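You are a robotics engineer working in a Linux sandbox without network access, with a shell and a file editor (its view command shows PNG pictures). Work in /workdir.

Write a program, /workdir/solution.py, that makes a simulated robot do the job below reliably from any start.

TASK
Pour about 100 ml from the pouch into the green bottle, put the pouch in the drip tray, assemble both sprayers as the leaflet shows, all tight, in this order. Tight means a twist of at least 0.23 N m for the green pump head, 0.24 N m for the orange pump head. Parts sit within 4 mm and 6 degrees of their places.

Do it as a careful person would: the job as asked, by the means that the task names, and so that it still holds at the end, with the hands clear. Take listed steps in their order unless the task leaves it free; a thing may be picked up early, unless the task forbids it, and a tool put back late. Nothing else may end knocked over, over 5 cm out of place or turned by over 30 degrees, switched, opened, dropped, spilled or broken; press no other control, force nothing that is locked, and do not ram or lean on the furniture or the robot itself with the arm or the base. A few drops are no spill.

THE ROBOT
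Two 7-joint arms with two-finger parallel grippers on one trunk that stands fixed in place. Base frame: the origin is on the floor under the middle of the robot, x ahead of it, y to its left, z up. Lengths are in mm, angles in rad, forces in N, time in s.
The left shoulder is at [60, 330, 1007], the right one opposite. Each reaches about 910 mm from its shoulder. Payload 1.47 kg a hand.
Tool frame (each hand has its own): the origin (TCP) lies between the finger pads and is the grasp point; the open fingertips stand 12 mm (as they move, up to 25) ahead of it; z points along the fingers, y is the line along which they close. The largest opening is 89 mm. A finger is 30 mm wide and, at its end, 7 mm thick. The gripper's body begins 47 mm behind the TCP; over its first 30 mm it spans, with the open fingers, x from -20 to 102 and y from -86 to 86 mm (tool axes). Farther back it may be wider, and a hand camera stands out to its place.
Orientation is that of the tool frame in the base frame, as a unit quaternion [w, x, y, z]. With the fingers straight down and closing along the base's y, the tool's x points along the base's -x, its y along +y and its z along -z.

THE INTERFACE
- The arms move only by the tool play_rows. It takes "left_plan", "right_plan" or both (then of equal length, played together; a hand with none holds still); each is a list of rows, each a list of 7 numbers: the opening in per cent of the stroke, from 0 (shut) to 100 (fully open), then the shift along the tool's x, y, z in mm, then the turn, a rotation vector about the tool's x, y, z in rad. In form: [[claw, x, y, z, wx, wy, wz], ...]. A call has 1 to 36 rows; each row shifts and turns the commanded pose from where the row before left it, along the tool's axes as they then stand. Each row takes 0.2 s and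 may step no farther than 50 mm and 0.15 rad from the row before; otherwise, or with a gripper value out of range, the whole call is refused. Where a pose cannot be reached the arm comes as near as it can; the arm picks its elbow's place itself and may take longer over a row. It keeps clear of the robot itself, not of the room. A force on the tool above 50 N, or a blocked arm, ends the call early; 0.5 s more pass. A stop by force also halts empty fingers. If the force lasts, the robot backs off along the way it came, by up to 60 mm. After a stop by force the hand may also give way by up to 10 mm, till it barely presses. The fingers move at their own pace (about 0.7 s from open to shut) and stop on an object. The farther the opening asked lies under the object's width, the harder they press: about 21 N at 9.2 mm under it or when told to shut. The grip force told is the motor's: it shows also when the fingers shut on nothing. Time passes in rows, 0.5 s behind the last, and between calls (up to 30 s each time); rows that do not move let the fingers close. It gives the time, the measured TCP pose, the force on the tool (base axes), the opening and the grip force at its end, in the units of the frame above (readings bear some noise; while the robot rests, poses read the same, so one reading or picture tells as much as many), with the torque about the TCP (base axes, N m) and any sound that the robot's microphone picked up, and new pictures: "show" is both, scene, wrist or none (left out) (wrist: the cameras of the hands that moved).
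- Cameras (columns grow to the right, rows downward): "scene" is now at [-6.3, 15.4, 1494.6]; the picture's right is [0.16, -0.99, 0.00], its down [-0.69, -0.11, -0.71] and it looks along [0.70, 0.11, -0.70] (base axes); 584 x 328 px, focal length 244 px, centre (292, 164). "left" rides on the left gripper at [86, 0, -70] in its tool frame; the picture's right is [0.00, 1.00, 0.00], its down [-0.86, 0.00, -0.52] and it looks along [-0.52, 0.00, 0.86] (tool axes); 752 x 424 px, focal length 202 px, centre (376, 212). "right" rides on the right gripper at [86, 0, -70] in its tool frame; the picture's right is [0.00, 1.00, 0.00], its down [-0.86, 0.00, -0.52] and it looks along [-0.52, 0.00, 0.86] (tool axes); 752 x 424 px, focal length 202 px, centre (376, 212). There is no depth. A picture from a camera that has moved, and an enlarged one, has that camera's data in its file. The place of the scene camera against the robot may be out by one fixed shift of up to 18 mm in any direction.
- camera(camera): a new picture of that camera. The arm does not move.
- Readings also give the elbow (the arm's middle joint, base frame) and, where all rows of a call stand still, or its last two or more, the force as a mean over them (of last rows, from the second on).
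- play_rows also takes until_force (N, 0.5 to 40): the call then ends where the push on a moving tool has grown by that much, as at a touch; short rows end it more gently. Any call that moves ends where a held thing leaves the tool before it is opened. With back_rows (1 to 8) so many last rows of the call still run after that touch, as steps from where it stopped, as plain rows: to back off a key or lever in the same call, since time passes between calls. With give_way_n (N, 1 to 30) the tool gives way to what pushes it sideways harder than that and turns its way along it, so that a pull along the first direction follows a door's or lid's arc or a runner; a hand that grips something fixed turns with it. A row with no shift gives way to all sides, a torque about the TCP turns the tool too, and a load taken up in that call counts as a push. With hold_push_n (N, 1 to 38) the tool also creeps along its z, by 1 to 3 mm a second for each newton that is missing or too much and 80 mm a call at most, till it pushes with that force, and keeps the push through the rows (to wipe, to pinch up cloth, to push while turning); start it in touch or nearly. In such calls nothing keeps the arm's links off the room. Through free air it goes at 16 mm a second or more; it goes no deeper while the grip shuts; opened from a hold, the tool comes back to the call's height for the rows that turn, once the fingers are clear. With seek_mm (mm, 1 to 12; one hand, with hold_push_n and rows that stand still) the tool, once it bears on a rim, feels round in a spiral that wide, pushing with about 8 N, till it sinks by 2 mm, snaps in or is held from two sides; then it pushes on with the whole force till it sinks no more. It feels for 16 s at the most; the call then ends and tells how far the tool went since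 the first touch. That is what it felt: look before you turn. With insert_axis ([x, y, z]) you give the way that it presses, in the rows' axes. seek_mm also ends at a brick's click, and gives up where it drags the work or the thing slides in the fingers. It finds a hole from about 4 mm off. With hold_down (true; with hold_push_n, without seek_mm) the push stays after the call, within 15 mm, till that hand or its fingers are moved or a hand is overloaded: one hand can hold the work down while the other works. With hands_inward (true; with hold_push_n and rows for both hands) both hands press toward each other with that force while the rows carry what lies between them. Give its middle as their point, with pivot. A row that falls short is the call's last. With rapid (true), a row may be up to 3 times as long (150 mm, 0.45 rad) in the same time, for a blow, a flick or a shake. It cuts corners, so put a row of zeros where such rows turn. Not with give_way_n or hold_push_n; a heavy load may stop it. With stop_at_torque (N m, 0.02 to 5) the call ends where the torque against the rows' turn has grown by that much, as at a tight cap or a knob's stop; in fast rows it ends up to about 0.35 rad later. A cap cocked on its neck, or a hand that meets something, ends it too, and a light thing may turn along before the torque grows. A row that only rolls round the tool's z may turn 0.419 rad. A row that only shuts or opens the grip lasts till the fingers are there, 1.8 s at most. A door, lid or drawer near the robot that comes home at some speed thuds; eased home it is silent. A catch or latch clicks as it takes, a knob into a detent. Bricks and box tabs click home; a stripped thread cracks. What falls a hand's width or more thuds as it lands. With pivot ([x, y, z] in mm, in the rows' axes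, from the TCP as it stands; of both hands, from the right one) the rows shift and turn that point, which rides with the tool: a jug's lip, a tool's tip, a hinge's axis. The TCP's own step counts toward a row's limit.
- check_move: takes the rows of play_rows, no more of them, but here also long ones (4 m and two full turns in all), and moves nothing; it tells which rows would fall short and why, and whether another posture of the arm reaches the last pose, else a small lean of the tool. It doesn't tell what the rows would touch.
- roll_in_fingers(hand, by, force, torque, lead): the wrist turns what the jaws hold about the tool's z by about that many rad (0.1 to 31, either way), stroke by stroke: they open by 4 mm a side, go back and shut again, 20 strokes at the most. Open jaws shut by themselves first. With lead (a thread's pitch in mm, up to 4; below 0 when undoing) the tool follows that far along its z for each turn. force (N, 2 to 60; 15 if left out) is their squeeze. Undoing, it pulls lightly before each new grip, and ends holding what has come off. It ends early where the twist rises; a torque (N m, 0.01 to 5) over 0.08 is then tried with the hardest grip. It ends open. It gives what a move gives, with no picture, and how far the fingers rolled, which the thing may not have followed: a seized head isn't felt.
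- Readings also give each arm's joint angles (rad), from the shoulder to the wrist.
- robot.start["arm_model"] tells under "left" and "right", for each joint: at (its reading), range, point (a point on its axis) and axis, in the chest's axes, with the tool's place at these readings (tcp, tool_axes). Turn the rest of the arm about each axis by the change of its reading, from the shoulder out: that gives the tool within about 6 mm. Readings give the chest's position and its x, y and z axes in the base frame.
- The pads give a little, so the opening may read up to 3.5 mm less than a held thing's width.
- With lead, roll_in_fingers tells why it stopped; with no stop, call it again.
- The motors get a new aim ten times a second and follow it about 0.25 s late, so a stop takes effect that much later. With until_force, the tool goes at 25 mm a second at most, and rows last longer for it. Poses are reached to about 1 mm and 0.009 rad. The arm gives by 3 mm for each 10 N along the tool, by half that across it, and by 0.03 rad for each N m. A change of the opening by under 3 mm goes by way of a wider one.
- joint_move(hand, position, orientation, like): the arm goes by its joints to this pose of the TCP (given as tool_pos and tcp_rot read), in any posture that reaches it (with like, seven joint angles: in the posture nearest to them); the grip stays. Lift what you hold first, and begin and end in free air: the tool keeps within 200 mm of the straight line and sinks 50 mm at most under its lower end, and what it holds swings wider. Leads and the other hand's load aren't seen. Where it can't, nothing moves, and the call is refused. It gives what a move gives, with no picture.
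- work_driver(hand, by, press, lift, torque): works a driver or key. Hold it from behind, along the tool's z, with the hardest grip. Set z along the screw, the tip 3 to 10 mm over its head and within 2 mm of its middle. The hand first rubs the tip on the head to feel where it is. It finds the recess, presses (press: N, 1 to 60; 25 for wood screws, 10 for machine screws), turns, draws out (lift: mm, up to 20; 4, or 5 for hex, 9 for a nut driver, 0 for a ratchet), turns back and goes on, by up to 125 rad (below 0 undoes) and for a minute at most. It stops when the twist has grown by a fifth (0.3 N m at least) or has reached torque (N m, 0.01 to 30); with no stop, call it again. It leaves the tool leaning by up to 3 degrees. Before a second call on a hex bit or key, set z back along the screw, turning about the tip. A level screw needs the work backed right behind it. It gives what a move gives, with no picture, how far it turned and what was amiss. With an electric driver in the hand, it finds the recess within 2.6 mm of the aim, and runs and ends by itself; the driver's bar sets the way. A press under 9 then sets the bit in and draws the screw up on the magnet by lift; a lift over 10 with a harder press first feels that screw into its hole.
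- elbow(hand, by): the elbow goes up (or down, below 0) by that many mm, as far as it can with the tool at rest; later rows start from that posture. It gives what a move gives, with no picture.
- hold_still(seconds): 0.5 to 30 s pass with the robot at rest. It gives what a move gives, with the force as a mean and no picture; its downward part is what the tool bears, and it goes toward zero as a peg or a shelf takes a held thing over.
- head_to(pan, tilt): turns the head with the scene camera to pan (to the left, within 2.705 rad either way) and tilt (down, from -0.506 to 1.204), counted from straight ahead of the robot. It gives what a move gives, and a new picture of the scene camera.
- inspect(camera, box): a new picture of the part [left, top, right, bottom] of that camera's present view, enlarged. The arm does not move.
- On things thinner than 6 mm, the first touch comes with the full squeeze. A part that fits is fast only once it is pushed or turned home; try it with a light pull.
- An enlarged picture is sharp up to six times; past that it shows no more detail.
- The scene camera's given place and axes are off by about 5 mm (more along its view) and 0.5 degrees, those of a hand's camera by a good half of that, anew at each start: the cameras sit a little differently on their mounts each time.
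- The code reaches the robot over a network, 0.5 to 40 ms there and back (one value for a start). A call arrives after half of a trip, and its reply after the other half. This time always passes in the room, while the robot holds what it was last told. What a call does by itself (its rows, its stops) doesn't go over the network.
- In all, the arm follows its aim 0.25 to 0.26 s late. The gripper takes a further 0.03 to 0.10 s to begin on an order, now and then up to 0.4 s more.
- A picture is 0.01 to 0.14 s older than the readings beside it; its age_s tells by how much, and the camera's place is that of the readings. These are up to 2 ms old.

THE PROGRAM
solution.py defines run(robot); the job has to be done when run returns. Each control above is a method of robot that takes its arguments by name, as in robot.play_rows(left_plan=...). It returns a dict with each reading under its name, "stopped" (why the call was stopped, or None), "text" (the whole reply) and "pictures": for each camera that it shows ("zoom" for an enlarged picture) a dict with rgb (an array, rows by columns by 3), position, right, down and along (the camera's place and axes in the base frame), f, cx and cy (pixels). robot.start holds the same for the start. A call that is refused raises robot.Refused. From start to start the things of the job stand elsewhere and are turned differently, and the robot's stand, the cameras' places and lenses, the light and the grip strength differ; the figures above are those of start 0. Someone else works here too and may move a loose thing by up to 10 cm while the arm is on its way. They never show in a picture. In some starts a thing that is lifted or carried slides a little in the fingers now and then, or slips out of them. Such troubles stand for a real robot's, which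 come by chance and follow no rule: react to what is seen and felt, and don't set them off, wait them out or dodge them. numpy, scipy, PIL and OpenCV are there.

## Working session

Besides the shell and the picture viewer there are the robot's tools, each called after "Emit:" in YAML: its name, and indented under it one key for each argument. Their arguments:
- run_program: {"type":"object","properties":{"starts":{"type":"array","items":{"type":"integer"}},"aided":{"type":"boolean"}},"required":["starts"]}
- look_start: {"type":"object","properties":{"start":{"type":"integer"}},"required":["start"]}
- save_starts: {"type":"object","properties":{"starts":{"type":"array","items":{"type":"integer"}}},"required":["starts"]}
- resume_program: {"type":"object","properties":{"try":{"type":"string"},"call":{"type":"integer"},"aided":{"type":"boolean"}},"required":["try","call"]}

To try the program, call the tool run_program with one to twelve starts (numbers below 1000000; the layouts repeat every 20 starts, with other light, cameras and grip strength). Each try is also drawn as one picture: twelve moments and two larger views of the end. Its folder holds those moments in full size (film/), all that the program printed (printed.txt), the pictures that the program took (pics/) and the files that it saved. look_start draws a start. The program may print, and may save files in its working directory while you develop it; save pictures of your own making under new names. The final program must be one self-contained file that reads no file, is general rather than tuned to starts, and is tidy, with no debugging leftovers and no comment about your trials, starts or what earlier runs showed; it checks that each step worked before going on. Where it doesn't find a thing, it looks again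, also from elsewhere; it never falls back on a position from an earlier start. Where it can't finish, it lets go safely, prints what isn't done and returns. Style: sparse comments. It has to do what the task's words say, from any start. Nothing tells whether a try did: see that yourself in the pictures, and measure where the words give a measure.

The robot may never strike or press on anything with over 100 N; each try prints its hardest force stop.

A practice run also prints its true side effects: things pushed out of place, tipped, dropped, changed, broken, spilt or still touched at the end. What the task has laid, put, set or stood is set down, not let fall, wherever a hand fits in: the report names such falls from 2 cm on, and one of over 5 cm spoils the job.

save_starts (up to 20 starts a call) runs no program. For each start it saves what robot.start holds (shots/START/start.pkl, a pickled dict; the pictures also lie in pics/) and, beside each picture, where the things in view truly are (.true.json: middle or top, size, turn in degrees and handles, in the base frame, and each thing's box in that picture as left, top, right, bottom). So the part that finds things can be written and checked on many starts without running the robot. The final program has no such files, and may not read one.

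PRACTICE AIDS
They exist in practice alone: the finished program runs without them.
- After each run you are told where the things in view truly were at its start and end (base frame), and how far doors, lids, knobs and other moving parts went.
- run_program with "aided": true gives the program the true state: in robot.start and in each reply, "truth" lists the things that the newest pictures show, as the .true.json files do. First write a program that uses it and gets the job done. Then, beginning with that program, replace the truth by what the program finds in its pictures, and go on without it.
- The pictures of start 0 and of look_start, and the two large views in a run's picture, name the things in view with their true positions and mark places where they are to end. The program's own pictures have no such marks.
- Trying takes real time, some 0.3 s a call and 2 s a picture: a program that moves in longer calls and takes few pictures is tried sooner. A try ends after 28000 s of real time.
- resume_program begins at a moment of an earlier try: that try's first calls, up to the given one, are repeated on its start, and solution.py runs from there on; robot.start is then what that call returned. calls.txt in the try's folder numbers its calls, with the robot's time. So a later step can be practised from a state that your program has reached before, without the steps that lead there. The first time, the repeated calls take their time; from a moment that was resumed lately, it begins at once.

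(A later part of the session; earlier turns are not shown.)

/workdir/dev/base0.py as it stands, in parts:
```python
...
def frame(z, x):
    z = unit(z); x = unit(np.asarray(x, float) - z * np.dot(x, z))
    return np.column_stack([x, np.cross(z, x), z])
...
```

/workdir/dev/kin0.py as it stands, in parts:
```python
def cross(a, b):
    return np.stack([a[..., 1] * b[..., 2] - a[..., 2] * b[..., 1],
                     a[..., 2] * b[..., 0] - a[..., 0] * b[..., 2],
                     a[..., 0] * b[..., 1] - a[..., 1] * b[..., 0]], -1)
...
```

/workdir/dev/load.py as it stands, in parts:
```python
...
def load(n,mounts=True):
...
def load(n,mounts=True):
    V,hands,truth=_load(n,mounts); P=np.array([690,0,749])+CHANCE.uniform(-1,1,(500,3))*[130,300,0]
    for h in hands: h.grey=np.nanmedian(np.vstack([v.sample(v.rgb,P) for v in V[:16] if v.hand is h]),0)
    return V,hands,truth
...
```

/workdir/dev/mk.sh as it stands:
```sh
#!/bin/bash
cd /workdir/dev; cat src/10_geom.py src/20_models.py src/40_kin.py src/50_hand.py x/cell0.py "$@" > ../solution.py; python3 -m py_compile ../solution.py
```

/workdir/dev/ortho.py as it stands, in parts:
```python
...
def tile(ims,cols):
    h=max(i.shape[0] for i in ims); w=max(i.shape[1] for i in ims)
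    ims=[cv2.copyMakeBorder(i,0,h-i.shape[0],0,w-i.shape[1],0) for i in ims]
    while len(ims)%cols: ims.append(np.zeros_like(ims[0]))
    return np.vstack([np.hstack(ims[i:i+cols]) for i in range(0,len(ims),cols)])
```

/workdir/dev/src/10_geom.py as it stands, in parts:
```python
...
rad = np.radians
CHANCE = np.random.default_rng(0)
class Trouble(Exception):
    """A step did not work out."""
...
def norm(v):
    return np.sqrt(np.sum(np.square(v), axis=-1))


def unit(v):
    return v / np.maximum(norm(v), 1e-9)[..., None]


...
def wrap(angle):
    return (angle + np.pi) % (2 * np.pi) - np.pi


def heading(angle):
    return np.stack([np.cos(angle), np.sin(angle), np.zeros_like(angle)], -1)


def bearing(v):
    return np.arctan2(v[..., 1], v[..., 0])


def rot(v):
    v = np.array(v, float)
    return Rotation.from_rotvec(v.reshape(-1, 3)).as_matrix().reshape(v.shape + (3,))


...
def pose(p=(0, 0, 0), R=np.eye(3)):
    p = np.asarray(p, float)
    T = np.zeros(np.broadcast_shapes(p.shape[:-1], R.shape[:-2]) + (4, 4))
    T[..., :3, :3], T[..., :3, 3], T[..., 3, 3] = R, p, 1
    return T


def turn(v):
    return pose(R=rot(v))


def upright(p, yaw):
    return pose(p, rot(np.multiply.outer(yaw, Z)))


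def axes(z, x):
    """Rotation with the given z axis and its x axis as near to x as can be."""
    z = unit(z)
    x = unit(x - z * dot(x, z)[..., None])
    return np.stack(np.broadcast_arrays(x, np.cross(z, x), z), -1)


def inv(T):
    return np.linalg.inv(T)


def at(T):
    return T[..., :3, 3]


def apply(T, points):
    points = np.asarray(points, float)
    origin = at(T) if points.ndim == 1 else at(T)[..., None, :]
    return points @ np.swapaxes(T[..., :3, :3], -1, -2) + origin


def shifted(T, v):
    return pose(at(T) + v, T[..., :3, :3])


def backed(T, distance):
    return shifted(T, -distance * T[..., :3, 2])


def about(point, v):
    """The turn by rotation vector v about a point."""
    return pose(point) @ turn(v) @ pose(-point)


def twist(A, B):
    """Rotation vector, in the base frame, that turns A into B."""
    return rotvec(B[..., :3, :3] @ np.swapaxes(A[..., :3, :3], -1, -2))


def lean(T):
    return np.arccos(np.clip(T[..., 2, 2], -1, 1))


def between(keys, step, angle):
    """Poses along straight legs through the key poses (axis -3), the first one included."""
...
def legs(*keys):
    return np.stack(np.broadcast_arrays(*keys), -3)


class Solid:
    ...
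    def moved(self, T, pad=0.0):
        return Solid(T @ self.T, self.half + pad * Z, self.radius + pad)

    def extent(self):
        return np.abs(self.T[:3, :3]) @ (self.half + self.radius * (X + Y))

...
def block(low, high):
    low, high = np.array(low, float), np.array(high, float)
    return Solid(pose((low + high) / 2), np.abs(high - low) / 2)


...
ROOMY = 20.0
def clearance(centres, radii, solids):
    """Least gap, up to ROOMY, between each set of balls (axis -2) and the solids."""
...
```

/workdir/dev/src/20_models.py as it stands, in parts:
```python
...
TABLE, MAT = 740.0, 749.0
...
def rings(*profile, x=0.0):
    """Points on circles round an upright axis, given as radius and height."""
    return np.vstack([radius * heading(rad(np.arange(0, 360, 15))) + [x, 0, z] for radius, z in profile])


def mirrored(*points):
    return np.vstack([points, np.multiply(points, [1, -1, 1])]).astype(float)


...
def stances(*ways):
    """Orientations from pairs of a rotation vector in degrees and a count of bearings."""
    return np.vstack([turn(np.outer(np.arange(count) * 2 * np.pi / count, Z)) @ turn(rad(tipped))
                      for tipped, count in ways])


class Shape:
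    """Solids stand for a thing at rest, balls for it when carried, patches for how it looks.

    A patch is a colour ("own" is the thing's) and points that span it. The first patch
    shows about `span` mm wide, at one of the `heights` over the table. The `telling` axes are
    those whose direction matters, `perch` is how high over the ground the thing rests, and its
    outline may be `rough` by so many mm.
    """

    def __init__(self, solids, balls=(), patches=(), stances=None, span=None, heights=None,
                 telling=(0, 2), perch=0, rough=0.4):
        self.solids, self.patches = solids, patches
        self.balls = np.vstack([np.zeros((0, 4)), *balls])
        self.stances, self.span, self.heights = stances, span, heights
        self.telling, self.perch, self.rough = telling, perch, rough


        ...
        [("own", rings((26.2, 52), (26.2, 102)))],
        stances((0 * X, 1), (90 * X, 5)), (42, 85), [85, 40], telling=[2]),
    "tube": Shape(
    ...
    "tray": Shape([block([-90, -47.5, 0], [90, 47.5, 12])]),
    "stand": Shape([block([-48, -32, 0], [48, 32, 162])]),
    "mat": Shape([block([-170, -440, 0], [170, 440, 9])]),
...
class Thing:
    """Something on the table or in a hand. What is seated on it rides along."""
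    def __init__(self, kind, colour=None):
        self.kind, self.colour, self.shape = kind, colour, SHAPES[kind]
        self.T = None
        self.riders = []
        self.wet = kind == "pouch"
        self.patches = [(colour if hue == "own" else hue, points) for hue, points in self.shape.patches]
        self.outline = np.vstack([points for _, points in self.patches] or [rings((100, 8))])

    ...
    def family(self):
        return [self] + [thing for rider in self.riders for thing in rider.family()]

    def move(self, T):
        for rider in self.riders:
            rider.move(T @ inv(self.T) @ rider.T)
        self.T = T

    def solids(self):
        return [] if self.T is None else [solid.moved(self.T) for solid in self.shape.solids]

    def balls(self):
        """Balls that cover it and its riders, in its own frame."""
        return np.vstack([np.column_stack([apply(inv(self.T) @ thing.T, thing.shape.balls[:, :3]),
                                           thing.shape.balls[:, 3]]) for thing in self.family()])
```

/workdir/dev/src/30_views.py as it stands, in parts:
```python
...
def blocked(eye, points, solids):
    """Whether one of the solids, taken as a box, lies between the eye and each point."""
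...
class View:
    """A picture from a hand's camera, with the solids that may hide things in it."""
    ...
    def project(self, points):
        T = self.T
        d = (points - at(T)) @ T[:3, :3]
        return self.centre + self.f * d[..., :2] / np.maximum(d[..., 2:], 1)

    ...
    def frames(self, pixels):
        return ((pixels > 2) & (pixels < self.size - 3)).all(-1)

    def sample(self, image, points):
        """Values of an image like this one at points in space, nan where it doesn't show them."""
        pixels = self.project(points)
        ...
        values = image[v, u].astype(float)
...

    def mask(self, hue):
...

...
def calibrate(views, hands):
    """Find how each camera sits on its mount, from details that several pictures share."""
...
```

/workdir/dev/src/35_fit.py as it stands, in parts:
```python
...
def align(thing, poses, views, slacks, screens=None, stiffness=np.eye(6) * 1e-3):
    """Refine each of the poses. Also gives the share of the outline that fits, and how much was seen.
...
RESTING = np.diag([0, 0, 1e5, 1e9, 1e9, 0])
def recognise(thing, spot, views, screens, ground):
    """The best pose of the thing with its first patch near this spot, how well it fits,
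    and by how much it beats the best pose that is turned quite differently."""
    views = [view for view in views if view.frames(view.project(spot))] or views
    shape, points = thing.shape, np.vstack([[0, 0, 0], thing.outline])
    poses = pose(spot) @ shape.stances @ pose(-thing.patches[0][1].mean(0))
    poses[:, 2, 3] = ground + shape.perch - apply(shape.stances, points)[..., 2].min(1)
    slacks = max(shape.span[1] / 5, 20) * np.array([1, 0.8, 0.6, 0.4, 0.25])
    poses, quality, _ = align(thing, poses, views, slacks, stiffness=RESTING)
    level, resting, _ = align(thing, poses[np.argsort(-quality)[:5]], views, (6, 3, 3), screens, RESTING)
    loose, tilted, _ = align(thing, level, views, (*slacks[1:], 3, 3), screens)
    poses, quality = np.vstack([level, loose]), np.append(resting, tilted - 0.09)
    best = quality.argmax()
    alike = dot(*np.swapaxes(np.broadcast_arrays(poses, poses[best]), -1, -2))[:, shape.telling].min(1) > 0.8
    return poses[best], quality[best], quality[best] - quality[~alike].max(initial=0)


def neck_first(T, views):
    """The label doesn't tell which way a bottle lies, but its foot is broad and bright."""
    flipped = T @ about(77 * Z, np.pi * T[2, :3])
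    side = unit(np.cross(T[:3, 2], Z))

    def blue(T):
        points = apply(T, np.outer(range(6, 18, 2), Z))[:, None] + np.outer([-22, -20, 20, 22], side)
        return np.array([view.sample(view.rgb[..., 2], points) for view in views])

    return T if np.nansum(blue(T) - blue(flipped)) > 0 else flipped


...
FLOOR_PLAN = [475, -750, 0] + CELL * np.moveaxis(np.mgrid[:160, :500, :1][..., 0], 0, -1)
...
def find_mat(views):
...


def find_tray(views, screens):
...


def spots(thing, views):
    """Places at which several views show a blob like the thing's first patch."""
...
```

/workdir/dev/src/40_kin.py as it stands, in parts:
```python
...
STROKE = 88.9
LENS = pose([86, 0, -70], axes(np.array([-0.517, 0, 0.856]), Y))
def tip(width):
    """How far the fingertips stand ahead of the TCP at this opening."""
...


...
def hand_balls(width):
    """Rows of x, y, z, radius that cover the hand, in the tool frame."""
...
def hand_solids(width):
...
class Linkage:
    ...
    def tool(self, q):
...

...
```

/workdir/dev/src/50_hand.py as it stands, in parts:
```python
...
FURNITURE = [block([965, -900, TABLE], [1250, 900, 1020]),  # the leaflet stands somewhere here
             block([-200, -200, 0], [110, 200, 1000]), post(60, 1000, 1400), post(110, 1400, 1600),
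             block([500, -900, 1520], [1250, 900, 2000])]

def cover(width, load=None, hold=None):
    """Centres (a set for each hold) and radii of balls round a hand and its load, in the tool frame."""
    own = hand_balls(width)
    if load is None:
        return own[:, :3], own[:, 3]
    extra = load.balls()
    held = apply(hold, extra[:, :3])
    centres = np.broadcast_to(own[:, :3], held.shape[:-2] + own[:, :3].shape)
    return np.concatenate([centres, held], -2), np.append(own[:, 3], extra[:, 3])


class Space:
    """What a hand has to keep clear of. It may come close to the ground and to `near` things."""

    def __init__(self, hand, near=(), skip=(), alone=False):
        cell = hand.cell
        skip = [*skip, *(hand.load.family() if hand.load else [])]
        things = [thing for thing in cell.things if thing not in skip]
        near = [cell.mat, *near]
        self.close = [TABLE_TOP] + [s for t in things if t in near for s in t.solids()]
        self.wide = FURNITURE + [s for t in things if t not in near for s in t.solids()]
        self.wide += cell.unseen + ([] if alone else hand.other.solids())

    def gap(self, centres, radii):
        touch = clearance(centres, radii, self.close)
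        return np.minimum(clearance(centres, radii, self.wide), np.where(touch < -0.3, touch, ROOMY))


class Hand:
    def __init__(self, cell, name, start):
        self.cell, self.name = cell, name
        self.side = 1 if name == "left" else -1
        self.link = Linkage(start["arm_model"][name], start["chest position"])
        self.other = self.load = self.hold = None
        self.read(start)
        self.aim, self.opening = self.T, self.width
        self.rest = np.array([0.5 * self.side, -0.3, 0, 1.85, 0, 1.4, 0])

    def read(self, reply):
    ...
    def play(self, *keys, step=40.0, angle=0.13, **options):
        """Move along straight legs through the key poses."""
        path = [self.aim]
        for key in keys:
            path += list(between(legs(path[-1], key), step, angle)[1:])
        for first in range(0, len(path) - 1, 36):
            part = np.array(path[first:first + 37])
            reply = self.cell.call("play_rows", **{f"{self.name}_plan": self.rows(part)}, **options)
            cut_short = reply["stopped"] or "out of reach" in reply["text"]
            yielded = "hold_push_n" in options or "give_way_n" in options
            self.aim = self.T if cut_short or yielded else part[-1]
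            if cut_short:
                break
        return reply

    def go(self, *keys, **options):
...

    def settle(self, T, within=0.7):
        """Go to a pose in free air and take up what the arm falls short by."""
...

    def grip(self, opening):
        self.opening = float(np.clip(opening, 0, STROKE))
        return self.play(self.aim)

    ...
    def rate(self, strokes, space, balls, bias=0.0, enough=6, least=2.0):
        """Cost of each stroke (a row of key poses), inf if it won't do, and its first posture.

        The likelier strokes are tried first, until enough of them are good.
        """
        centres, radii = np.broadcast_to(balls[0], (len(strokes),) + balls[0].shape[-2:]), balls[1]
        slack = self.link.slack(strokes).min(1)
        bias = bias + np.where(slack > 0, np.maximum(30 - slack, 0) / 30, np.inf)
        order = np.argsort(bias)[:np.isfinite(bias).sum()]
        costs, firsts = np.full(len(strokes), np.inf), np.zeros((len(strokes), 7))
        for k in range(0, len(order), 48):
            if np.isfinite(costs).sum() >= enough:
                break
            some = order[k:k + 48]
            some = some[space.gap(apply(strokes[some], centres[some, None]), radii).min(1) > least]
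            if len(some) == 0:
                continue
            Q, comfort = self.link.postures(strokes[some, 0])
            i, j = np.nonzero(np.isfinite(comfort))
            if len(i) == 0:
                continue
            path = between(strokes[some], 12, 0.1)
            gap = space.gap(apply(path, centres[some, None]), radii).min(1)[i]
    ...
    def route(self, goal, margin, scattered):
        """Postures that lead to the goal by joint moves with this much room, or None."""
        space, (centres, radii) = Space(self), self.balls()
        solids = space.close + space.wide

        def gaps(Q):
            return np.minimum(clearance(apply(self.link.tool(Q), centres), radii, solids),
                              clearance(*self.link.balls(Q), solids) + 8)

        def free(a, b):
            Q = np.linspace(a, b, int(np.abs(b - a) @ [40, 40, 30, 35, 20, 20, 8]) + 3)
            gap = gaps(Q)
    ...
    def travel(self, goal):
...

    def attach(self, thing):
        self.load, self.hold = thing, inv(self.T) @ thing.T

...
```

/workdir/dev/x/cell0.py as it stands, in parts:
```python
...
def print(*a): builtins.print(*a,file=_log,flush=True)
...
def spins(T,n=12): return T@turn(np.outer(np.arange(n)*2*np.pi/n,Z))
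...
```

```bash
cd /workdir; f=$(grep -l 'L 47' runs/*/log.txt | tail -1); echo $f; grep '==' $f | cut -c1-150; for f in $(grep -l 'press left' runs/*/log.txt | tail -3); do echo $f; grep -E '==|heard' $f | cut -c1-130 | awk '!/press left/ || NR%2'| tail -32; done
```

```text
runs/027_start1/log.txt
== full yaw 44.0 head 44.0 bottle 19.0 mean [ 0.03 -0.06  0.08] sd [0.03 0.03 0.2 ] 16.1 28.2 27.8
== L 47 yaw 44.2 head 44.0 bottle 19.0 mean [ 0.02 -0.02  0.  ] sd [0.09 0.1  0.16] 16.1 28.0 14.4
== R 11 yaw 44.2 head 44.0 bottle 19.0 mean [-0.02  0.02  0.  ] sd [0.1  0.09 0.13] 16.1 14.6 14.2
== L open yaw 44.2 head 44.0 bottle 19.0 mean [-0.   -0.    0.01] sd [0.01 0.02 0.03] 16.1 15.0 0.0
== R full, L open yaw 44.2 head 44.0 bottle 19.0 mean [ 0.01 -0.   -0.  ] sd [0.02 0.01 0.02] 16.1 28.2 0.1
== L 49 yaw 44.2 head 44.0 bottle 19.0 mean [-0.02  0.01 -0.02] sd [0.04 0.02 0.04] 16.1 28.5 6.4
== full yaw 44.2 head 44.0 bottle 19.0 mean [ 0.03 -0.02  0.06] sd [0.08 0.09 0.27] 16.1 28.0 26.4
== 0 yaw 41.9 head 42.0 bottle 19.0 mean [ 0.12 -0.13 -0.13] sd [0.08 0.08 0.31] 16.1 27.4 25.9
== 1 yaw 40.0 head 40.0 bottle 18.0 mean [ 0.09 -0.09  0.13] sd [0.15 0.14 0.29] 16.1 27.5 25.9
== 2 yaw 37.9 head 38.0 bottle 17.0 mean [ 0.13 -0.13  0.14] sd [0.2  0.2  0.24] 16.1 28.2 26.5
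== 3 yaw 35.6 head 35.0 bottle 16.0 mean [ 0.18 -0.15  0.13] sd [0.15 0.13 0.3 ] 16.1 28.1 26.5
== 4 yaw 33.7 head 33.0 bottle 15.0 mean [ 0.41 -0.39 -0.07] sd [0.13 0.13 0.26] 16.1 28.3 26.1
== 5 yaw 31.4 head 31.0 bottle 14.0 mean [ 0.42 -0.41  0.13] sd [0.19 0.21 0.2 ] 16.1 28.4 26.2
== 6 yaw 29.2 head 29.0 bottle 13.0 mean [ 0.44 -0.44  0.09] sd [0.17 0.18 0.25] 16.2 27.7 25.4
== 7 yaw 26.5 head 26.0 bottle 10.0 mean [ 0.23 -0.22  0.1 ] sd [0.22 0.23 0.17] 16.2 27.6 24.9
== 8 yaw 21.0 head 21.0 bottle 5.0 mean [ 0.27 -0.25  0.06] sd [0.13 0.14 0.16] 16.2 27.6 23.3
== 9 yaw 15.6 head 15.0 bottle 2.0 mean [ 0.57 -0.57 -0.02] sd [0.11 0.1  0.21] 16.4 27.8 22.6
== 10 yaw 10.2 head 10.0 bottle -2.0 mean [ 0.64 -0.64  0.02] sd [0.15 0.16 0.23] 16.4 27.5 24.5
== 11 yaw 4.5 head 5.0 bottle -6.0 mean [ 0.68 -0.66 -0.15] sd [0.1  0.11 0.21] 16.4 27.9 26.4
== 12 yaw -1.6 head -1.0 bottle -11.0 mean [ 0.65 -0.62 -0.02] sd [0.1  0.1  0.16] 16.4 27.4 26.2
== 13 yaw -7.3 head -7.0 bottle -16.0 mean [ 0.55 -0.53 -0.12] sd [0.08 0.08 0.1 ] 16.4 28.4 25.1
== open yaw -8.9 head -6.0 bottle -16.0 mean [ 0.01  0.01 -0.01] sd [0.03 0.01 0.04] 30.1 0.1 25.6
runs/031_start1/log.txt
== off [0. 0. 3.] start [0.2  0.03 3.19] end [0.17 0.03 2.79] left 0.9 F [ 0.4 -0.3  0.2]
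== off [0. 0. 2.] start [-0.45 -0.08  1.69] end [0.13 0.02 1.99] left 0.7 F [0.4 0.9 0. ]
== off [0. 0. 1.] start [0.02 0.   1.69] end [0.31 0.05 1.69] left 1.2 F [ 0.1 -0.1  1.5]
== off [-0. -0. -3.] start [-0.41 -0.07 -2.31] end [ 0.22  0.04 -2.21] left 16.6 F [-0.3  0.3 -0.4]
== off [-0. -0. -2.] start [ 0.15  0.02 -2.31] end [ 0.46  0.08 -2.51] left 16.3 F [-0.5  2.1  0.2]
== off [-0. -0. -1.] start [-0.76 -0.13 -1.41] end [0.35 0.06 0.09] left 13.9 F [-0.6 -0.1  0.4]
== off [-1.97 -0.34 -0.01] start [-2.1  -0.36 -0.01] end [-1.43 -0.24  0.19] left 7.5 F [-0.2  0.   1.6]
== off [-0.99 -0.17 -0.  ] start [-1.25 -0.21  0.09] end [-0.78 -0.13 -0.11] left 14.3 F [0.8 1.  1.9]
== off [1.97 0.34 0.01] start [1.86 0.32 0.69] end [2.09 0.36 0.79] left 6.4 F [-0.1  1.   0.2]
== off [0.99 0.17 0.  ] start [1.02 0.17 0.09] end [ 1.78  0.3  -1.01] left 14.0 F [ 0.   1.2 -0.4]
== press left 12.6 F 1.6 [ 0.23  0.04 -0.41]
== press left 12.5 F 3.2 [ 0.82  0.14 -0.71]
== press left 11.5 F 5.5 [ 1.44  0.25 -0.51]
== press left 11.2 F 6.2 [ 1.99  0.34 -0.71]
== press left 10.1 F 8.9 [ 1.71  0.29 -0.61]
== press left 8.9 F 9.5 [ 2.21  0.38 -1.11]
runs/032_start1/log.txt
== off [0. 0. 2.] start [0.56 0.1  2.09] end [0.68 0.12 1.79] left 6.7 F [-0.4  0.5  0.6]
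== off [0.  0.  1.5] start [0.37 0.06 1.19] end [0.08 0.01 0.89] left 0.8 F [-0.2 -1.  -0.9]
== off [0. 0. 1.] start [-0.   -0.    1.59] end [-0.1  -0.02  0.59] left 0.3 F [0.1 1.1 0.4]
== off [-0.  -0.  -1.5] start [ 0.32  0.05 -1.31] end [ 0.16  0.03 -0.31] left 0.0 F [ 0.2 -1.2 -0.2]
== off [-0. -0. -1.] start [-0.27 -0.05 -0.51] end [-0.13 -0.02 -0.71] left 0.7 F [0.9 0.8 0.7]
== off [-1.48 -0.25 -0.01] start [-1.34 -0.23  0.19] end [-0.71 -0.12  0.19] left 0.2 F [ 2.9  0.6 -0.2]
== off [-0.99 -0.17 -0.  ] start [-1.11 -0.19 -0.11] end [-0.45 -0.08 -0.21] left -0.1 F [1.2 0.2 0.5]
== off [1.48 0.25 0.01] start [ 1.1   0.19 -0.41] end [ 1.    0.17 -0.01] left -0.3 F [-0.5 -0.3  0.4]
== off [0.99 0.17 0.  ] start [ 0.62  0.11 -0.11] end [ 0.58  0.1  -0.41] left -0.4 F [ 0.4 -0.3  0.1]
#246 t=330.4 play_ l p[647.5   5.1 945.2] F[0.3 2.1 0.6] T[0.12 0.04 0.1 ] w19.0 oF[-1.1 -1.6  1. ] oT[-0.02 -0.02 -0.08] heard: s
== press left -1.6 F 2.7 [0.36 0.06 0.39]
== press left -2.3 F 6.7 [0.94 0.16 0.49]
== press left -2.8 F 6.8 [1.25 0.21 0.29]
== press left -3.7 F 8.4 [1.41 0.24 0.49]
== press left -4.8 F 10.4 [1.71 0.29 0.49]
== press left -6.3 F 12.7 [2.07 0.35 0.29]
runs/033_start1/log.txt
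== off [0. 0. 3.] start [-0.05 -0.01  3.13] end [0.29 0.05 2.33] left 2.5 F [-0.4  2.  -2.5]
== off [0. 0. 2.] start [-0.28 -0.05  1.73] end [0.6  0.1  1.63] left 1.9 F [-2.   3.7  0.2]
== off [0. 0. 1.] start [-0.1  -0.02  1.43] end [0.58 0.1  1.53] left 1.8 F [-1.2  2.2  1. ]
== off [-0. -0. -3.] start [-0.25 -0.04 -3.27] end [ 1.01  0.17 -2.87] left 4.4 F [0.2 0.9 0.6]
== off [-0. -0. -2.] start [ 0.29  0.05 -1.47] end [ 1.17  0.2  -1.27] left 3.0 F [-0.2  1.1 -0.2]
== off [-0. -0. -1.] start [ 0.34  0.06 -1.07] end [ 0.61  0.1  -0.07] left 1.4 F [-0.2  2.   1.2]
== off [-1.97 -0.33 -0.01] start [-1.76 -0.3   0.03] end [-1.7  -0.29  0.03] left 1.9 F [-0.8  2.1  1.5]
== off [-0.99 -0.17 -0.  ] start [-1.37 -0.23  0.03] end [-0.6  -0.1   1.03] left 1.3 F [1.  1.1 0.9]
== off [1.97 0.33 0.01] start [ 2.2   0.37 -0.17] end [2.8  0.48 0.63] left 1.4 F [-0.8  0.9  0.4]
== off [0.99 0.17 0.  ] start [0.43 0.07 0.13] end [1.33 0.22 0.73] left 1.5 F [-0.7  0.8  2. ]
== press left 1.5 F 1.5 [0.25 0.04 0.23]
== press left 1.1 F 3.4 [0.4  0.07 0.33]
== press left -0.2 F 4.7 [0.77 0.13 0.43]
== press left -2.0 F 6.4 [1.07 0.18 0.93]
== press left -2.7 F 6.6 [1.26 0.21 0.83]
#291 t=376.5 play_ l p[645.8  13.7 937.4] F[-0.3  6.5  1. ] T[-0.05  0.02  0.  ] w17.6 oF[ 1.1 -3.2 -0.6] oT[ 0.3   0.02 -0.02] he
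== press left -6.1 F 7.0 [1.28 0.22 0.83]
== off [-0.5   2.96 -0.  ] start [-0.85  3.09  0.  ] end [-0.45  2.89  0.  ] left 20.5 F [0.4 0.  0.4]
== off [-0.33  1.97 -0.  ] start [-0.75  1.79  0.  ] end [0.25 1.89 0.  ] left 20.3 F [ 0.1 -0.8  0.6]
== off [-0.17  0.99 -0.  ] start [0.15 1.19 0.  ] end [0.05 1.19 0.  ] left 1.2 F [-0.2 -0.2  1.5]
== off [ 0.5  -2.96  0.  ] start [-0.05 -2.91  0.  ] end [ 0.05 -3.11  0.  ] left 0.9 F [ 0.4 -0.4 -0.4]
== off [ 0.33 -1.97  0.  ] start [ 0.35 -1.91  0.  ] end [ 0.25 -1.41  0.  ] left 0.7 F [ 0.5 -0.3  2.3]
== off [-2.96 -0.5  -0.01] start [-2.65 -0.61  0.  ] end [-2.55 -0.01  0.  ] left 1.6 F [ 1.2 -0.6  0.7]
== off [-1.97 -0.33 -0.01] start [-2.55  0.39  0.  ] end [-2.55  0.99  0.  ] left 1.4 F [-0.3  0.4  1.7]
#351 t=449.6 play_ r p[660.1 -56.2 962.9] F[0.1 0.2 0.7] T[-0.15  0.01 -0.03] w23.0 oF[0.2 0.5 0.4] oT[-0.01  0.04  0.03] heard: s
== off [2.96 0.5  0.01] start [2.55 0.79 0.  ] end [2.75 0.09 0.  ] left 1.1 F [0.1 0.2 0.7]
== press left 3.9 F 2.3 [-0.55  1.29  0.  ]
== press left 3.8 F 4.3 [-0.55  1.39  0.  ]
== press left 3.7 F 7.5 [-0.35  1.89  0.  ]
== press left 3.7 F 9.3 [-0.05  1.69  0.  ]
== press left 3.6 F 11.3 [0.15 2.39 0.  ]
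== press left 3.5 F 13.2 [-0.15  2.49  0.  ]
```

```bash
cd /workdir/dev; cp -r src src_old; sed -i 's#src/#src_old/#g' mk.sh; mv mk.sh mk_old.sh; python3 - <<'E'
p='src/50_hand.py'; s=open(p).read()
a=s.index("def cover"); b=s.index("class Space")
s=s[:a]+s[b:]
s=s.replace('''        self.other = self.load = self.hold = None
        self.read(start)
''','''        self.other = self.load = self.hold = self.grip = self.exit = None
        self.lens, self.mount, self.grey = start["pictures"][name], np.eye(4), None
        self.read(start)
''')
s=s.replace('''    def balls(self):
        return cover(self.width, self.load, self.hold)
''','''    def balls(self):
        """Balls that cover the hand and its load, in the tool frame."""
        if not self.load:
            return hand_balls(self.width)
        extra = self.load.shape.balls
        return np.vstack([hand_balls(self.width), np.c_[apply(self.hold, extra[:, :3]), extra[:, 3]]])
''')
s=s.replace('''            yielded = "hold_push_n" in options or "give_way_n" in options
            self.aim = self.T if cut_short or yielded else part[-1]''','''            self.aim = self.T if cut_short else part[-1]''')
s=s.replace("    def grip(self, opening):",'''    def feel(self, shift, force, step=3.0):
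        """Move slowly by this much at most, and tell whether the hand met something."""
        return bool(self.play(shifted(self.aim, shift), step=step, until_force=force)["stopped"])

    def jaws(self, opening):''')
s=s.replace('''        centres, radii = np.broadcast_to(balls[0], (len(strokes),) + balls[0].shape[-2:]), balls[1]
''','''        centres, radii = balls[:, :3], balls[:, 3]
''').replace("centres[some, None]","centres")
s=s.replace('''        space, (centres, radii) = Space(self), self.balls()
''','''        space, balls = Space(self), self.balls()
''').replace("apply(self.link.tool(Q), centres), radii, solids)","apply(self.link.tool(Q), balls[:, :3]), balls[:, 3], solids)")
a=s.index("    def attach")
s=s[:a]+'''    def clasp(self, thing, grip):
        """Move in on the thing from close by and shut the fingers, which centres it between them."""
        target, self.exit, self.grip = thing.T @ grip.T, thing.T @ grip.entry, grip
        self.settle(self.exit)
        if self.feel(at(target) - at(self.exit), 5, step=5):
            raise Trouble(f"the fingers met something on their way to the {thing}")
        self.hold = pose(apply(inv(self.T), at(target)) * (X + Z)) @ inv(grip.T)
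        self.jaws(0)
        if abs(self.width - grip.width) > 2.5 + 3 * thing.shape.rough:
            raise Trouble(f"the fingers missed the {thing}")
        thing.move(self.T @ self.hold)

    def let_go(self):
        self.load = None
        self.jaws(self.grip.opening)
        self.exit = self.aim @ inv(self.grip.T) @ self.grip.entry
        self.withdraw()

    def withdraw(self):
        """Leave close quarters by the way that the hand came in."""
        if self.grip and not self.load:
            if self.opening < self.grip.opening:
                self.jaws(self.grip.opening)
            self.grip = self.hold = None
        way_out, self.exit = self.exit, None
        if way_out is not None:
            self.go(way_out, step=15)
'''
open(p,'w').write(s)

p='src/20_models.py'; s=open(p).read()
a=s.index("    def balls(self):")
s=s[:a].rstrip()+"\n"
s=s.replace("[48, 32, 162]","[48, 32, 159]")
s=s.replace('''        self.telling, self.perch, self.rough = telling, perch, rough
''','''        self.perch, self.rough = perch, rough
        self.spins = stances((0 * X, 12 if is_round else 1))
        self.telling = [2] if is_round else [0, 2]
''').replace("telling=(0, 2), perch","is_round=False, perch").replace("telling=[2]","is_round=True")
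s=s.replace('''    shows about `span` mm wide, at one of the `heights` over the table. The `telling` axes are
    those whose direction matters, `perch` is how high over the ground the thing rests, and its
    outline may be `rough` by so many mm.
''','''    shows about `span` mm wide, at one of the `heights` over the table. The thing rests in one
    of its `stances`, `perch` mm over the ground, and its outline may be `rough` by so many mm.
''')
s=s.replace('''        self.riders = []
''','''        self.parent, self.riders, self.views = None, [], []
''')
s=s.replace('''        self.T = T

    def solids''','''        self.T = T

    def seat_on(self, parent):
        self.parent = parent
        parent.riders.append(self)

    def resting(self, orientations, spot, ground):
        """Its poses on the ground, with the first patch over the spot."""
        poses = pose(spot) @ orientations @ pose(-self.patches[0][1].mean(0))
        lowest = apply(orientations, np.vstack([0 * Z, self.outline]))[..., 2].min(-1)
        poses[..., 2, 3] = ground + self.shape.perch - lowest
        return poses

    def middle(self):
        return apply(self.T, self.outline.mean(0))

    def solids''')
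s+='''

def solids_of(things):
    return [solid for thing in things for solid in thing.solids()]
'''
open(p,'w').write(s)

p='src/35_fit.py'; s=open(p).read()
a=s.index("    shape, points = thing.shape"); b=s.index("    slacks = max")
s=s[:a]+"    shape = thing.shape\n    poses = thing.resting(shape.stances, spot, ground)\n"+s[b:]
s=s.replace('''    return poses[best], quality[best], quality[best] - quality[~alike].max(initial=0)
''','''    T = poses[best]
    if len(shape.spins) > 1 and abs(T[2, 2]) < 0.7:
        T = neck_first(T, views) if thing.kind == "bottle" else T
        T = pose(at(T), axes(T[:3, 2], Z))
    return T, quality[best], quality[best] - quality[~alike].max(initial=0)
''')
s=s.replace('''def neck_first''','''def is_gone(thing, view, screens):
    """Whether the view plainly shows the thing's place without it."""
    hue, points = thing.patches[0]
    points, eye = apply(thing.T, points), at(view.T)
    pixels, sight = view.project(points), eye - thing.middle()
    if not view.frames(pixels).all() or norm(sight) > 400 or thing.kind == "bottle" and unit(sight)[2] > 0.75:
        return False
    if blocked(eye, points, [s.moved(np.eye(4), 4) for s in screens + view.screens]).any():
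        return False
    inside = cv2.fillConvexPoly(np.zeros(view.size[::-1], np.uint8), cv2.convexHull(pixels.astype(np.int32)), 1)
    return view.mask(hue)[inside > 0].mean() < 0.05


def neck_first''')
open(p,'w').write(s)
s=open('src/50_hand.py').read()
s=s.replace("[s for t in things if t in near for s in t.solids()]","solids_of(thing for thing in things if thing in near)").replace("[s for t in things if t not in near for s in t.solids()]","solids_of(thing for thing in things if thing not in near)")
open('src/50_hand.py','w').write(s)
E
cat > src/60_cell.py <<'E'


# ---------------------------------------------------------------- looking

COLOURS = ("green", "orange")
STATIONS = np.array([  # x, y, bearing and dip of the left camera's looks; the right one mirrors them
    (680, 520, 45, 55), (680, 500, 0, 85), (620, 500, -40, 45), (680, 400, -60, 55), (680, 380, -20, 85),
    (680, 240, 0, 85), (680, 200, 0, 55), (680, 100, 0, 85), (680, -60, -80, 60), (620, -200, -20, 55)])
FOUND = 0.4
NUDGE = np.diag([1, 1, 1, 6000, 6000, 6000])


def viewpoints(point, distances, bearings, dips, roll=0.0):
    """Tool poses from which the hand's camera sees the point clear of the fingers."""
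    distance, way, dip = np.array(list(itertools.product(distances, rad(bearings), rad(dips)))).T
    sight = heading(way) * np.cos(dip)[:, None] - np.outer(np.sin(dip), Z)
    eye = pose(point - distance[:, None] * sight, axes(sight, heading(way - np.pi / 2)))
    return eye @ turn(roll * Z) @ turn(-0.38 * X) @ inv(LENS)


def layer(top):
    return block([460, -900, TABLE], [1000, 900, top])


class Cell:
    """The robot, and what it knows of the things on the table."""

    def __init__(self, robot):
        self.robot = robot
        self.hands = left, right = [Hand(self, name, robot.start) for name in ("left", "right")]
        left.other, right.other = right, left
        self.things = [Thing(kind) for kind in ("mat", "stand", "tray", "pouch", "holder")]
        self.mat, self.stand, self.tray, self.pouch, self.holder = self.things
        self.parts = {(kind, colour): Thing(kind, colour) for kind in (
            "tube", "bottle", "head", "hood", "trigger", "nozzle") for colour in COLOURS}
        self.things += self.parts.values()
        self.unseen, self.sounds, self.missed = [layer(1010)], "", []

    def call(self, control, **arguments):
        reply = getattr(self.robot, control)(**arguments)
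        self.sounds += " ".join(line for line in reply["text"].splitlines() if "heard" in line)
        for hand in self.hands:
            hand.read(reply)
        for hand in self.hands:
            if hand.load and hand.width < hand.grip.width / 3:
                lost, hand.load = hand.load, None
                raise Trouble(f"the {lost} slipped out of the fingers")
        return reply

    def wait(self, seconds=0.5):
        self.call("hold_still", seconds=seconds)

    def park(self):
        for hand in sorted(self.hands, key=lambda hand: -hand.T[2, 3]):
            hand.park()

    def carrier(self, thing):
        return next((hand for hand in self.hands if hand.load is thing), None)

    def loose(self):
        return [t for t in self.things if t.patches and not (t.parent or t.riders or self.carrier(t))]

    def screens(self, *but):
        return solids_of(thing for thing in self.things if thing not in (self.mat, self.tray, *but))

    def ground(self, point):
        return MAT if (np.abs(apply(inv(self.mat.T), point)[:2]) < [170, 440]).all() else TABLE

    def photo(self, hand, points=None, box=(0, 0, 1, 1)):
        """A picture zoomed in on the points, or else on a box given in shares of the whole view."""
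        self.wait()
        if not hand.grip and norm(hand.force) > 6:
            raise Trouble(f"the {hand.name} hand touches something")
        size = np.array(np.shape(hand.lens["rgb"])[1::-1])
        box = box * np.tile(size, 2)
        if points is not None:
            d = apply(inv(hand.T @ LENS @ hand.mount), points)
            pixels = [hand.lens["cx"], hand.lens["cy"]] + hand.lens["f"] * d[:, :2] / np.maximum(d[:, 2:], 1)
            share = ((np.ptp(pixels, axis=0) + 50 * hand.lens["f"] / abs(d[:, 2].mean())) / size).max()
            half = size * np.clip(share, 1 / 6, 1) / 2
            middle = np.clip((pixels.min(0) + pixels.max(0)) / 2, half, size - half)
            box = np.append(middle - half, middle + half)
        picture = self.robot.inspect(camera=hand.name, box=[float(v) for v in box])["pictures"]["zoom"]
        fingers = [solid.moved(hand.T) for solid in hand_solids(hand.width)[:4]]
        return View(picture, hand, fingers + hand.other.solids())

    def tour(self, scatter):
        views = []
        for hand in self.hands:
            if hand.load:
                continue
            for x, y, way, dip in STATIONS + scatter * CHANCE.normal(size=STATIONS.shape) * [50, 70, 20, 8]:
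                eyes = viewpoints(np.array([x, y * hand.side, MAT]), (520, 480, 570),
                                  [way * hand.side], (dip, dip - 10, dip + 10))
                costs, postures = hand.rate(eyes[:, None], Space(hand), hand.balls(), 2.0 * np.arange(len(eyes)))
                if np.isfinite(costs.min()):
                    hand.travel(postures[costs.argmin()])
                    views.append(self.photo(hand, box=(0.222, 0, 0.778, 0.556)))
            hand.park()
        return views

    def first_sight(self, views):
        calibrate(views, self.hands)
        bare = FLOOR_PLAN[28:115:5, 150:350:5].reshape(-1, 3) + MAT * Z
        for hand in self.hands:
            hand.grey = np.nanmedian(np.vstack([v.sample(v.rgb, bare) for v in views if v.hand is hand]), 0)
        T, quality = find_mat(views)
        if quality < 0.5:
            raise Trouble("the mat is not to be seen")
        self.mat.T = T

    def locate(self, thing, views, lost, least):
        screens = self.screens(*lost)
        free = (spot for spot in spots(thing, views) if all(s.distance(spot) > 6 for s in screens))
        fits = [recognise(thing, spot, views, screens, self.ground(spot)) for spot in itertools.islice(free, 5)]
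        T, quality, _ = max(fits, key=lambda fit: fit[1], default=(None, 0, 0))
        if quality > least:
            thing.T = T
            lost.remove(thing)

    def survey(self):
        """Look over the whole table, from ever new places, until all loose things are found."""
        self.park()
        self.unseen, views = [layer(1010)], []
        tubes = [self.parts["tube", colour] for colour in COLOURS]
        for attempt in range(4):
            views += self.tour(scatter=attempt > 0 or self.mat.T is not None)
            if self.mat.T is None:
                self.first_sight(views)
            lost = self.loose()
            for thing in self.loose():
                self.locate(thing, views, lost, FOUND + 0.04 - 0.05 * attempt)
                if thing in tubes and self.stand.T is None and not set(tubes) & set(lost):
                    a, b = (at(tube.T) * (X + Y) for tube in tubes)
                    self.stand.T = upright((a + b) / 2 + MAT * Z, bearing(b - a))
            if not self.tray.riders:
                self.tray.T, quality = find_tray(views, self.screens(*lost))
                lost += [self.tray] * (quality < 0.3)
            if not lost:
                self.unseen = []
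                return
        raise Trouble("could not find the " + ", the ".join(map(str, lost)))

    def closeups(self, hand, *things):
        """Pictures of the things, each from a side that hasn't been seen yet."""
        points = np.vstack([apply(thing.T, thing.outline) for thing in things])
        centre = (points.min(0) + points.max(0)) / 2
        eyes = viewpoints(centre, (230, 310, 420, 560), np.arange(-150, 151, 25), (12, 25, 38, 52, 70))
        places = at(eyes @ LENS)
        sides = unit(places - centre)
        screens = self.screens(*things) + hand.other.solids()
        hidden = blocked(places[:, None], CHANCE.permutation(points)[:20], screens).mean(1)
        bias = 14 * hidden + norm(places - centre) / 60 + 4 * np.abs(sides[:, 2] - 0.55)
        for _ in range(6):
            space = Space(hand)
            space.wide.append(layer(MAT + 45))
            best = hand.begin(eyes[:, None], space, hand.balls(), bias, enough=12, least=15)
            bias = bias + 16 * np.maximum(np.abs(sides @ sides[best] + 0.1) - 0.6, 0)
            yield self.photo(hand, points)

    def study(self, thing):
        """Find out exactly how a loose thing stands or lies."""
        spot = apply(thing.T, thing.patches[0][1].mean(0))
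        hand = self.hands[int(spot[1] < 0)]
        hand.other.park()
        thing.views = []
        for view in self.closeups(hand, thing):
            thing.views.append(view)
            if len(thing.views) >= 3:
                T, quality, lead = recognise(thing, spot, thing.views, self.screens(thing), self.ground(spot))
                if quality < 0.15 or quality > FOUND and lead > 0.04:
                    break
        if quality < 0.3:
            raise Trouble(f"the {thing} is not where it was")
        thing.T = T

    def refine(self, thing, views, stiffness, slack=8):
        """Correct the thing's pose if the views show it about there, and tell whether they do."""
        slacks = np.geomspace(slack, 3, 5)
        poses, quality, _ = align(thing, thing.T[None], views, slacks, self.screens(thing), stiffness)
        if quality[0] > 0.25:
            thing.move(poses[0])
        return quality[0] > 0.25

    def restudy(self, hand, thing):
        """Measure again where a seated thing is."""
        thing.views = []
        for view in self.closeups(hand, thing):
            thing.views.append(view)
            if len(thing.views) >= 2 and self.refine(thing, thing.views, RESTING, 12):
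                return
        raise Trouble(f"the {thing} is not where it was")

    def confirm(self, hand, thing):
        """Have a last look, just before a grasp, whether things are still in their places."""
        view = self.photo(hand)
        for other in self.loose():
            if self.missed.count(other) < 2 and is_gone(other, view, self.screens(other)):
                self.missed.append(other)
                raise Trouble(f"the {other} has been moved")
        closer = self.photo(hand, apply(thing.T, thing.outline))
        for view in itertools.islice(itertools.chain([closer], self.closeups(hand.other, thing)), 3):
            if align(thing, thing.T[None], [view], (4, 3), self.screens(thing), 5 * NUDGE)[1][0] > 0.3:
                self.refine(thing, thing.views + [view], RESTING if lean(thing.T) < 0.02 else NUDGE, 4)
                return
        raise Trouble(f"the {thing} has been moved")

    def examine(self, hand, *others):
        """See with both cameras how the load sits in the fingers, and where its counterpart is."""
        thing, R = hand.load, np.kron(np.eye(2), hand.T[:3, :3])
        pinched = R @ (NUDGE * [1, 30, 1, 100, 1, 100]) @ R.T
        views = [self.photo(hand, apply(thing.T, thing.outline))]
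        for view in self.closeups(hand.other, thing, *others):
            views.append(view)
            if len(views) >= 3 and self.refine(thing, views, NUDGE if thing is self.pouch else pinched, 24):
                hand.hold = inv(hand.T) @ thing.T
                if all(self.refine(other, views[1:], RESTING + NUDGE) for other in others):
                    return
        raise Trouble(f"the {thing} or its place is not to be seen")
E
cat > src/70_grips.py <<'E'


# ---------------------------------------------------------------- handling

DOWN = np.diag([1.0, -1.0, -1.0])


class Grip:
    """The tool's pose in a thing's frame. Only a grip that `fits` leaves the thing free to be used."""

    def __init__(self, T, width, bias=0.0, fits=False, spare=16, entry=None):
        self.T, self.width, self.bias, self.fits = T, width, bias, fits
        self.opening = min(width + spare, STROKE)
        self.entry = backed(T, 45) if entry is None else entry

    def strokes(self, poses, moves):
        """Key poses to go in on a thing at each of the poses and then to move it."""
        return legs(poses @ self.entry, *(move @ poses @ self.T for move in (np.eye(4), *moves)))


def pinch(point, width, yaw, tilt, bite, floor=-np.inf):
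    """The tool pose whose fingertips, or their lower corners, reach just past a point."""
    R = rot(rad(yaw) * Z) @ rot(-rad(tilt) * Y) @ DOWN
    aside = np.clip(np.sin(rad(2 * tilt)) / 0.7, -1, 1) * max(15 - bite, 0)
    T = pose(point + aside * R[:, 0] - (tip(width) - bite) * R[:, 2], R)
    lowest = apply(T, [[-15, 0, tip(width)], [15, 0, tip(width)]])[:, 2].min()
    return shifted(T, max(floor - lowest, 0) * Z)


def pinches(point, width, yaws, tilts, bite, floor=-np.inf, **options):
    return [Grip(pinch(point, width, yaw, tilt, bite, floor), width, abs(tilt) / 60 + width / 30, **options)
            for yaw in yaws for tilt in sorted({*tilts, *np.negative(tilts)})]


def pouch_grip(x, z, tilt, roll, width, bias, fits):
    T = pose([x, 0, z], rot(-rad(tilt) * Y) @ DOWN @ rot(rad(roll) * Z))
    return Grip(T, width, bias, fits, spare=50, entry=backed(T, 75))


def holder_grip(x, yaw, tilt):
    T = pinch([x, 0, 20], 22, yaw, tilt, 10)
    return Grip(T, 18, abs(tilt - 30) / 30, True, spare=22, entry=shifted(T, 50 * Z))


ACROSS, ALONG = (0, 180), (90, 270)
GRIPS = {
    "pouch": [pouch_grip(-30, 91, 85, 0, 43, 0, True), pouch_grip(-30, 110, 70, 180, 40, 0.3, True),
              pouch_grip(-38, 105, 55, 180, 36, 1, True), pouch_grip(-52, 110, 38, 180, 32, 4, True)]
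    + [pouch_grip(x, z, tilt, roll, width, 2, False) for roll in (0, 180)
       for x, z, tilt, width in ((-10, 212, 0, 18), (-45, 205, 20, 15), (22, 200, -25, 18))],
    "holder": [holder_grip(x, yaw, tilt) for x in (-109, 109) for yaw in ALONG for tilt in (25, 35, 45)],
    "bottle": pinches([0, 0, 140], 33.6, [0], (0, 20, 40, 55), 8, 132, fits=True, spare=20),
    "tube": pinches([0, 0, 150], 13, [0], (0, 20, 35), 5, 145.5, fits=True),
    "head": pinches([0, 0, 44], 16, ACROSS, [0], 9, fits=True)
    + pinches([0, 0, 44], 16, ACROSS, (25, 50), 9, 26) + pinches([10, 0, 43], 64, ALONG, (0, 30, 62, 74), 5),
    "trigger": pinches([-30, 0, 6], 19, [180], [0], 3, fits=True)
    + pinches([-21, 0, 6], 19, ACROSS, (0, 20, 40), 3) + pinches([0, 0, 6], 63, ALONG, (0, 25, 45, 135), 3),
    "nozzle": pinches([0, 0, 10], 18, [0], [0], 4, fits=True) + pinches([0, 0, 18], 18, [0], [90], 5, fits=True)
    + pinches([0, 0, 8], 18, [0], (20, 40, 135), 4),
    "hood": pinches([0, 0, 14], 23, ACROSS, (0, 20), 4, fits=True)
    + pinches([0, 0, 13], 23, ACROSS, [40], 5) + pinches([0, 0, 9], 60, ALONG, (0, 25, 45, 135), 4),
}
BODY_GRIPS = [Grip(pinch([0, 0, 86], 52, 0, tilt, 12), 52, spare=28) for tilt in (84, -57)]
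HEAD_GRIPS = [Grip(pinch([-6, 0, 44], 16, 180, tilt, 9, 26), 16, abs(tilt) / 40) for tilt in (0, -20, -40)]


def options(hands, grips):
    return list(itertools.product(hands, grips))


def lifting(thing):
    return [pose(Z * (152 if thing.kind == "tube" else 45))]


class Use:
    """Ways (rows of a thing's key poses) that would do a job, with a bias for each hand and way."""

    def __init__(self, cell, thing, ways, bias=0.0, near=(), skip=(), any_grip=False, lets_go=True):
        self.ways, self.near, self.skip = ways, near, [thing, *skip]
        self.any_grip, self.lets_go = any_grip, lets_go
        balls = thing.shape.balls
        room = clearance(apply(between(ways, 20, 0.3), balls[:, :3]), balls[:, 3],
                         FURNITURE + cell.screens(*near, *self.skip)).min(1)
        self.bias = {hand: bias + np.where(room > 3, 1 - room / ROOMY, np.inf) for hand in cell.hands}

    def task(self, hand, grip, held, alone):
        strokes = self.ways @ held
        if self.lets_go:
            strokes = np.concatenate([strokes, strokes[:, -1:] @ inv(grip.T) @ grip.entry], 1)
        return strokes, Space(hand, self.near, self.skip, alone), hand_balls(grip.opening), self.bias[hand]

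    def costs(self, hand, grip):
        if not (grip.fits or self.any_grip):
            return np.full(len(self.ways), np.inf)
        return hand.rate(*self.task(hand, grip, grip.T, True), enough=3, least=4)[0]

    def begin(self, hand):
        """Carry the load to the start of the best way, and give that way."""
        best = hand.begin(*self.task(hand, hand.grip, inv(hand.hold), False), least=0)
        hand.exit = hand.aim
        return self.ways[best]


def lowering(poses):
    return legs(shifted(poses, 45 * Z), shifted(poses, 6 * Z))


class Handler(Cell):
    def reach(self, hand, grip, thing, poses, moves, near=(), alone=True):
        """Cost of gripping the thing at each of the poses and moving it."""
        strokes = grip.strokes((poses[:, None] @ thing.shape.spins).reshape(-1, 4, 4), moves)
        bias = np.where(strokes[:, 1, 2, 2] < 0, grip.bias, np.inf)
        space = Space(hand, near, thing.family(), alone)
        costs = hand.rate(strokes, space, hand_balls(grip.opening), bias, enough=np.inf)[0]
        return costs.reshape(len(poses), -1).min(1)

    def seize(self, hand, grip, thing, moves=(), near=()):
        hand.jaws(grip.opening)
        poses = thing.T @ thing.shape.spins
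        thing.T = poses[hand.begin(grip.strokes(poses, moves), Space(hand, near, thing.family()),
                                   hand.balls(), enough=np.inf, least=1)]
        if not thing.parent:
            self.confirm(hand, thing)
        hand.clasp(thing, grip)

    def hold_on(self, choices, thing, moves=(), near=(), alone=False):
        """Grip a seated thing with the best of these hands and grips."""
        costs = [self.reach(*choice, thing, thing.T[None], moves, near, alone)[0] for choice in choices]
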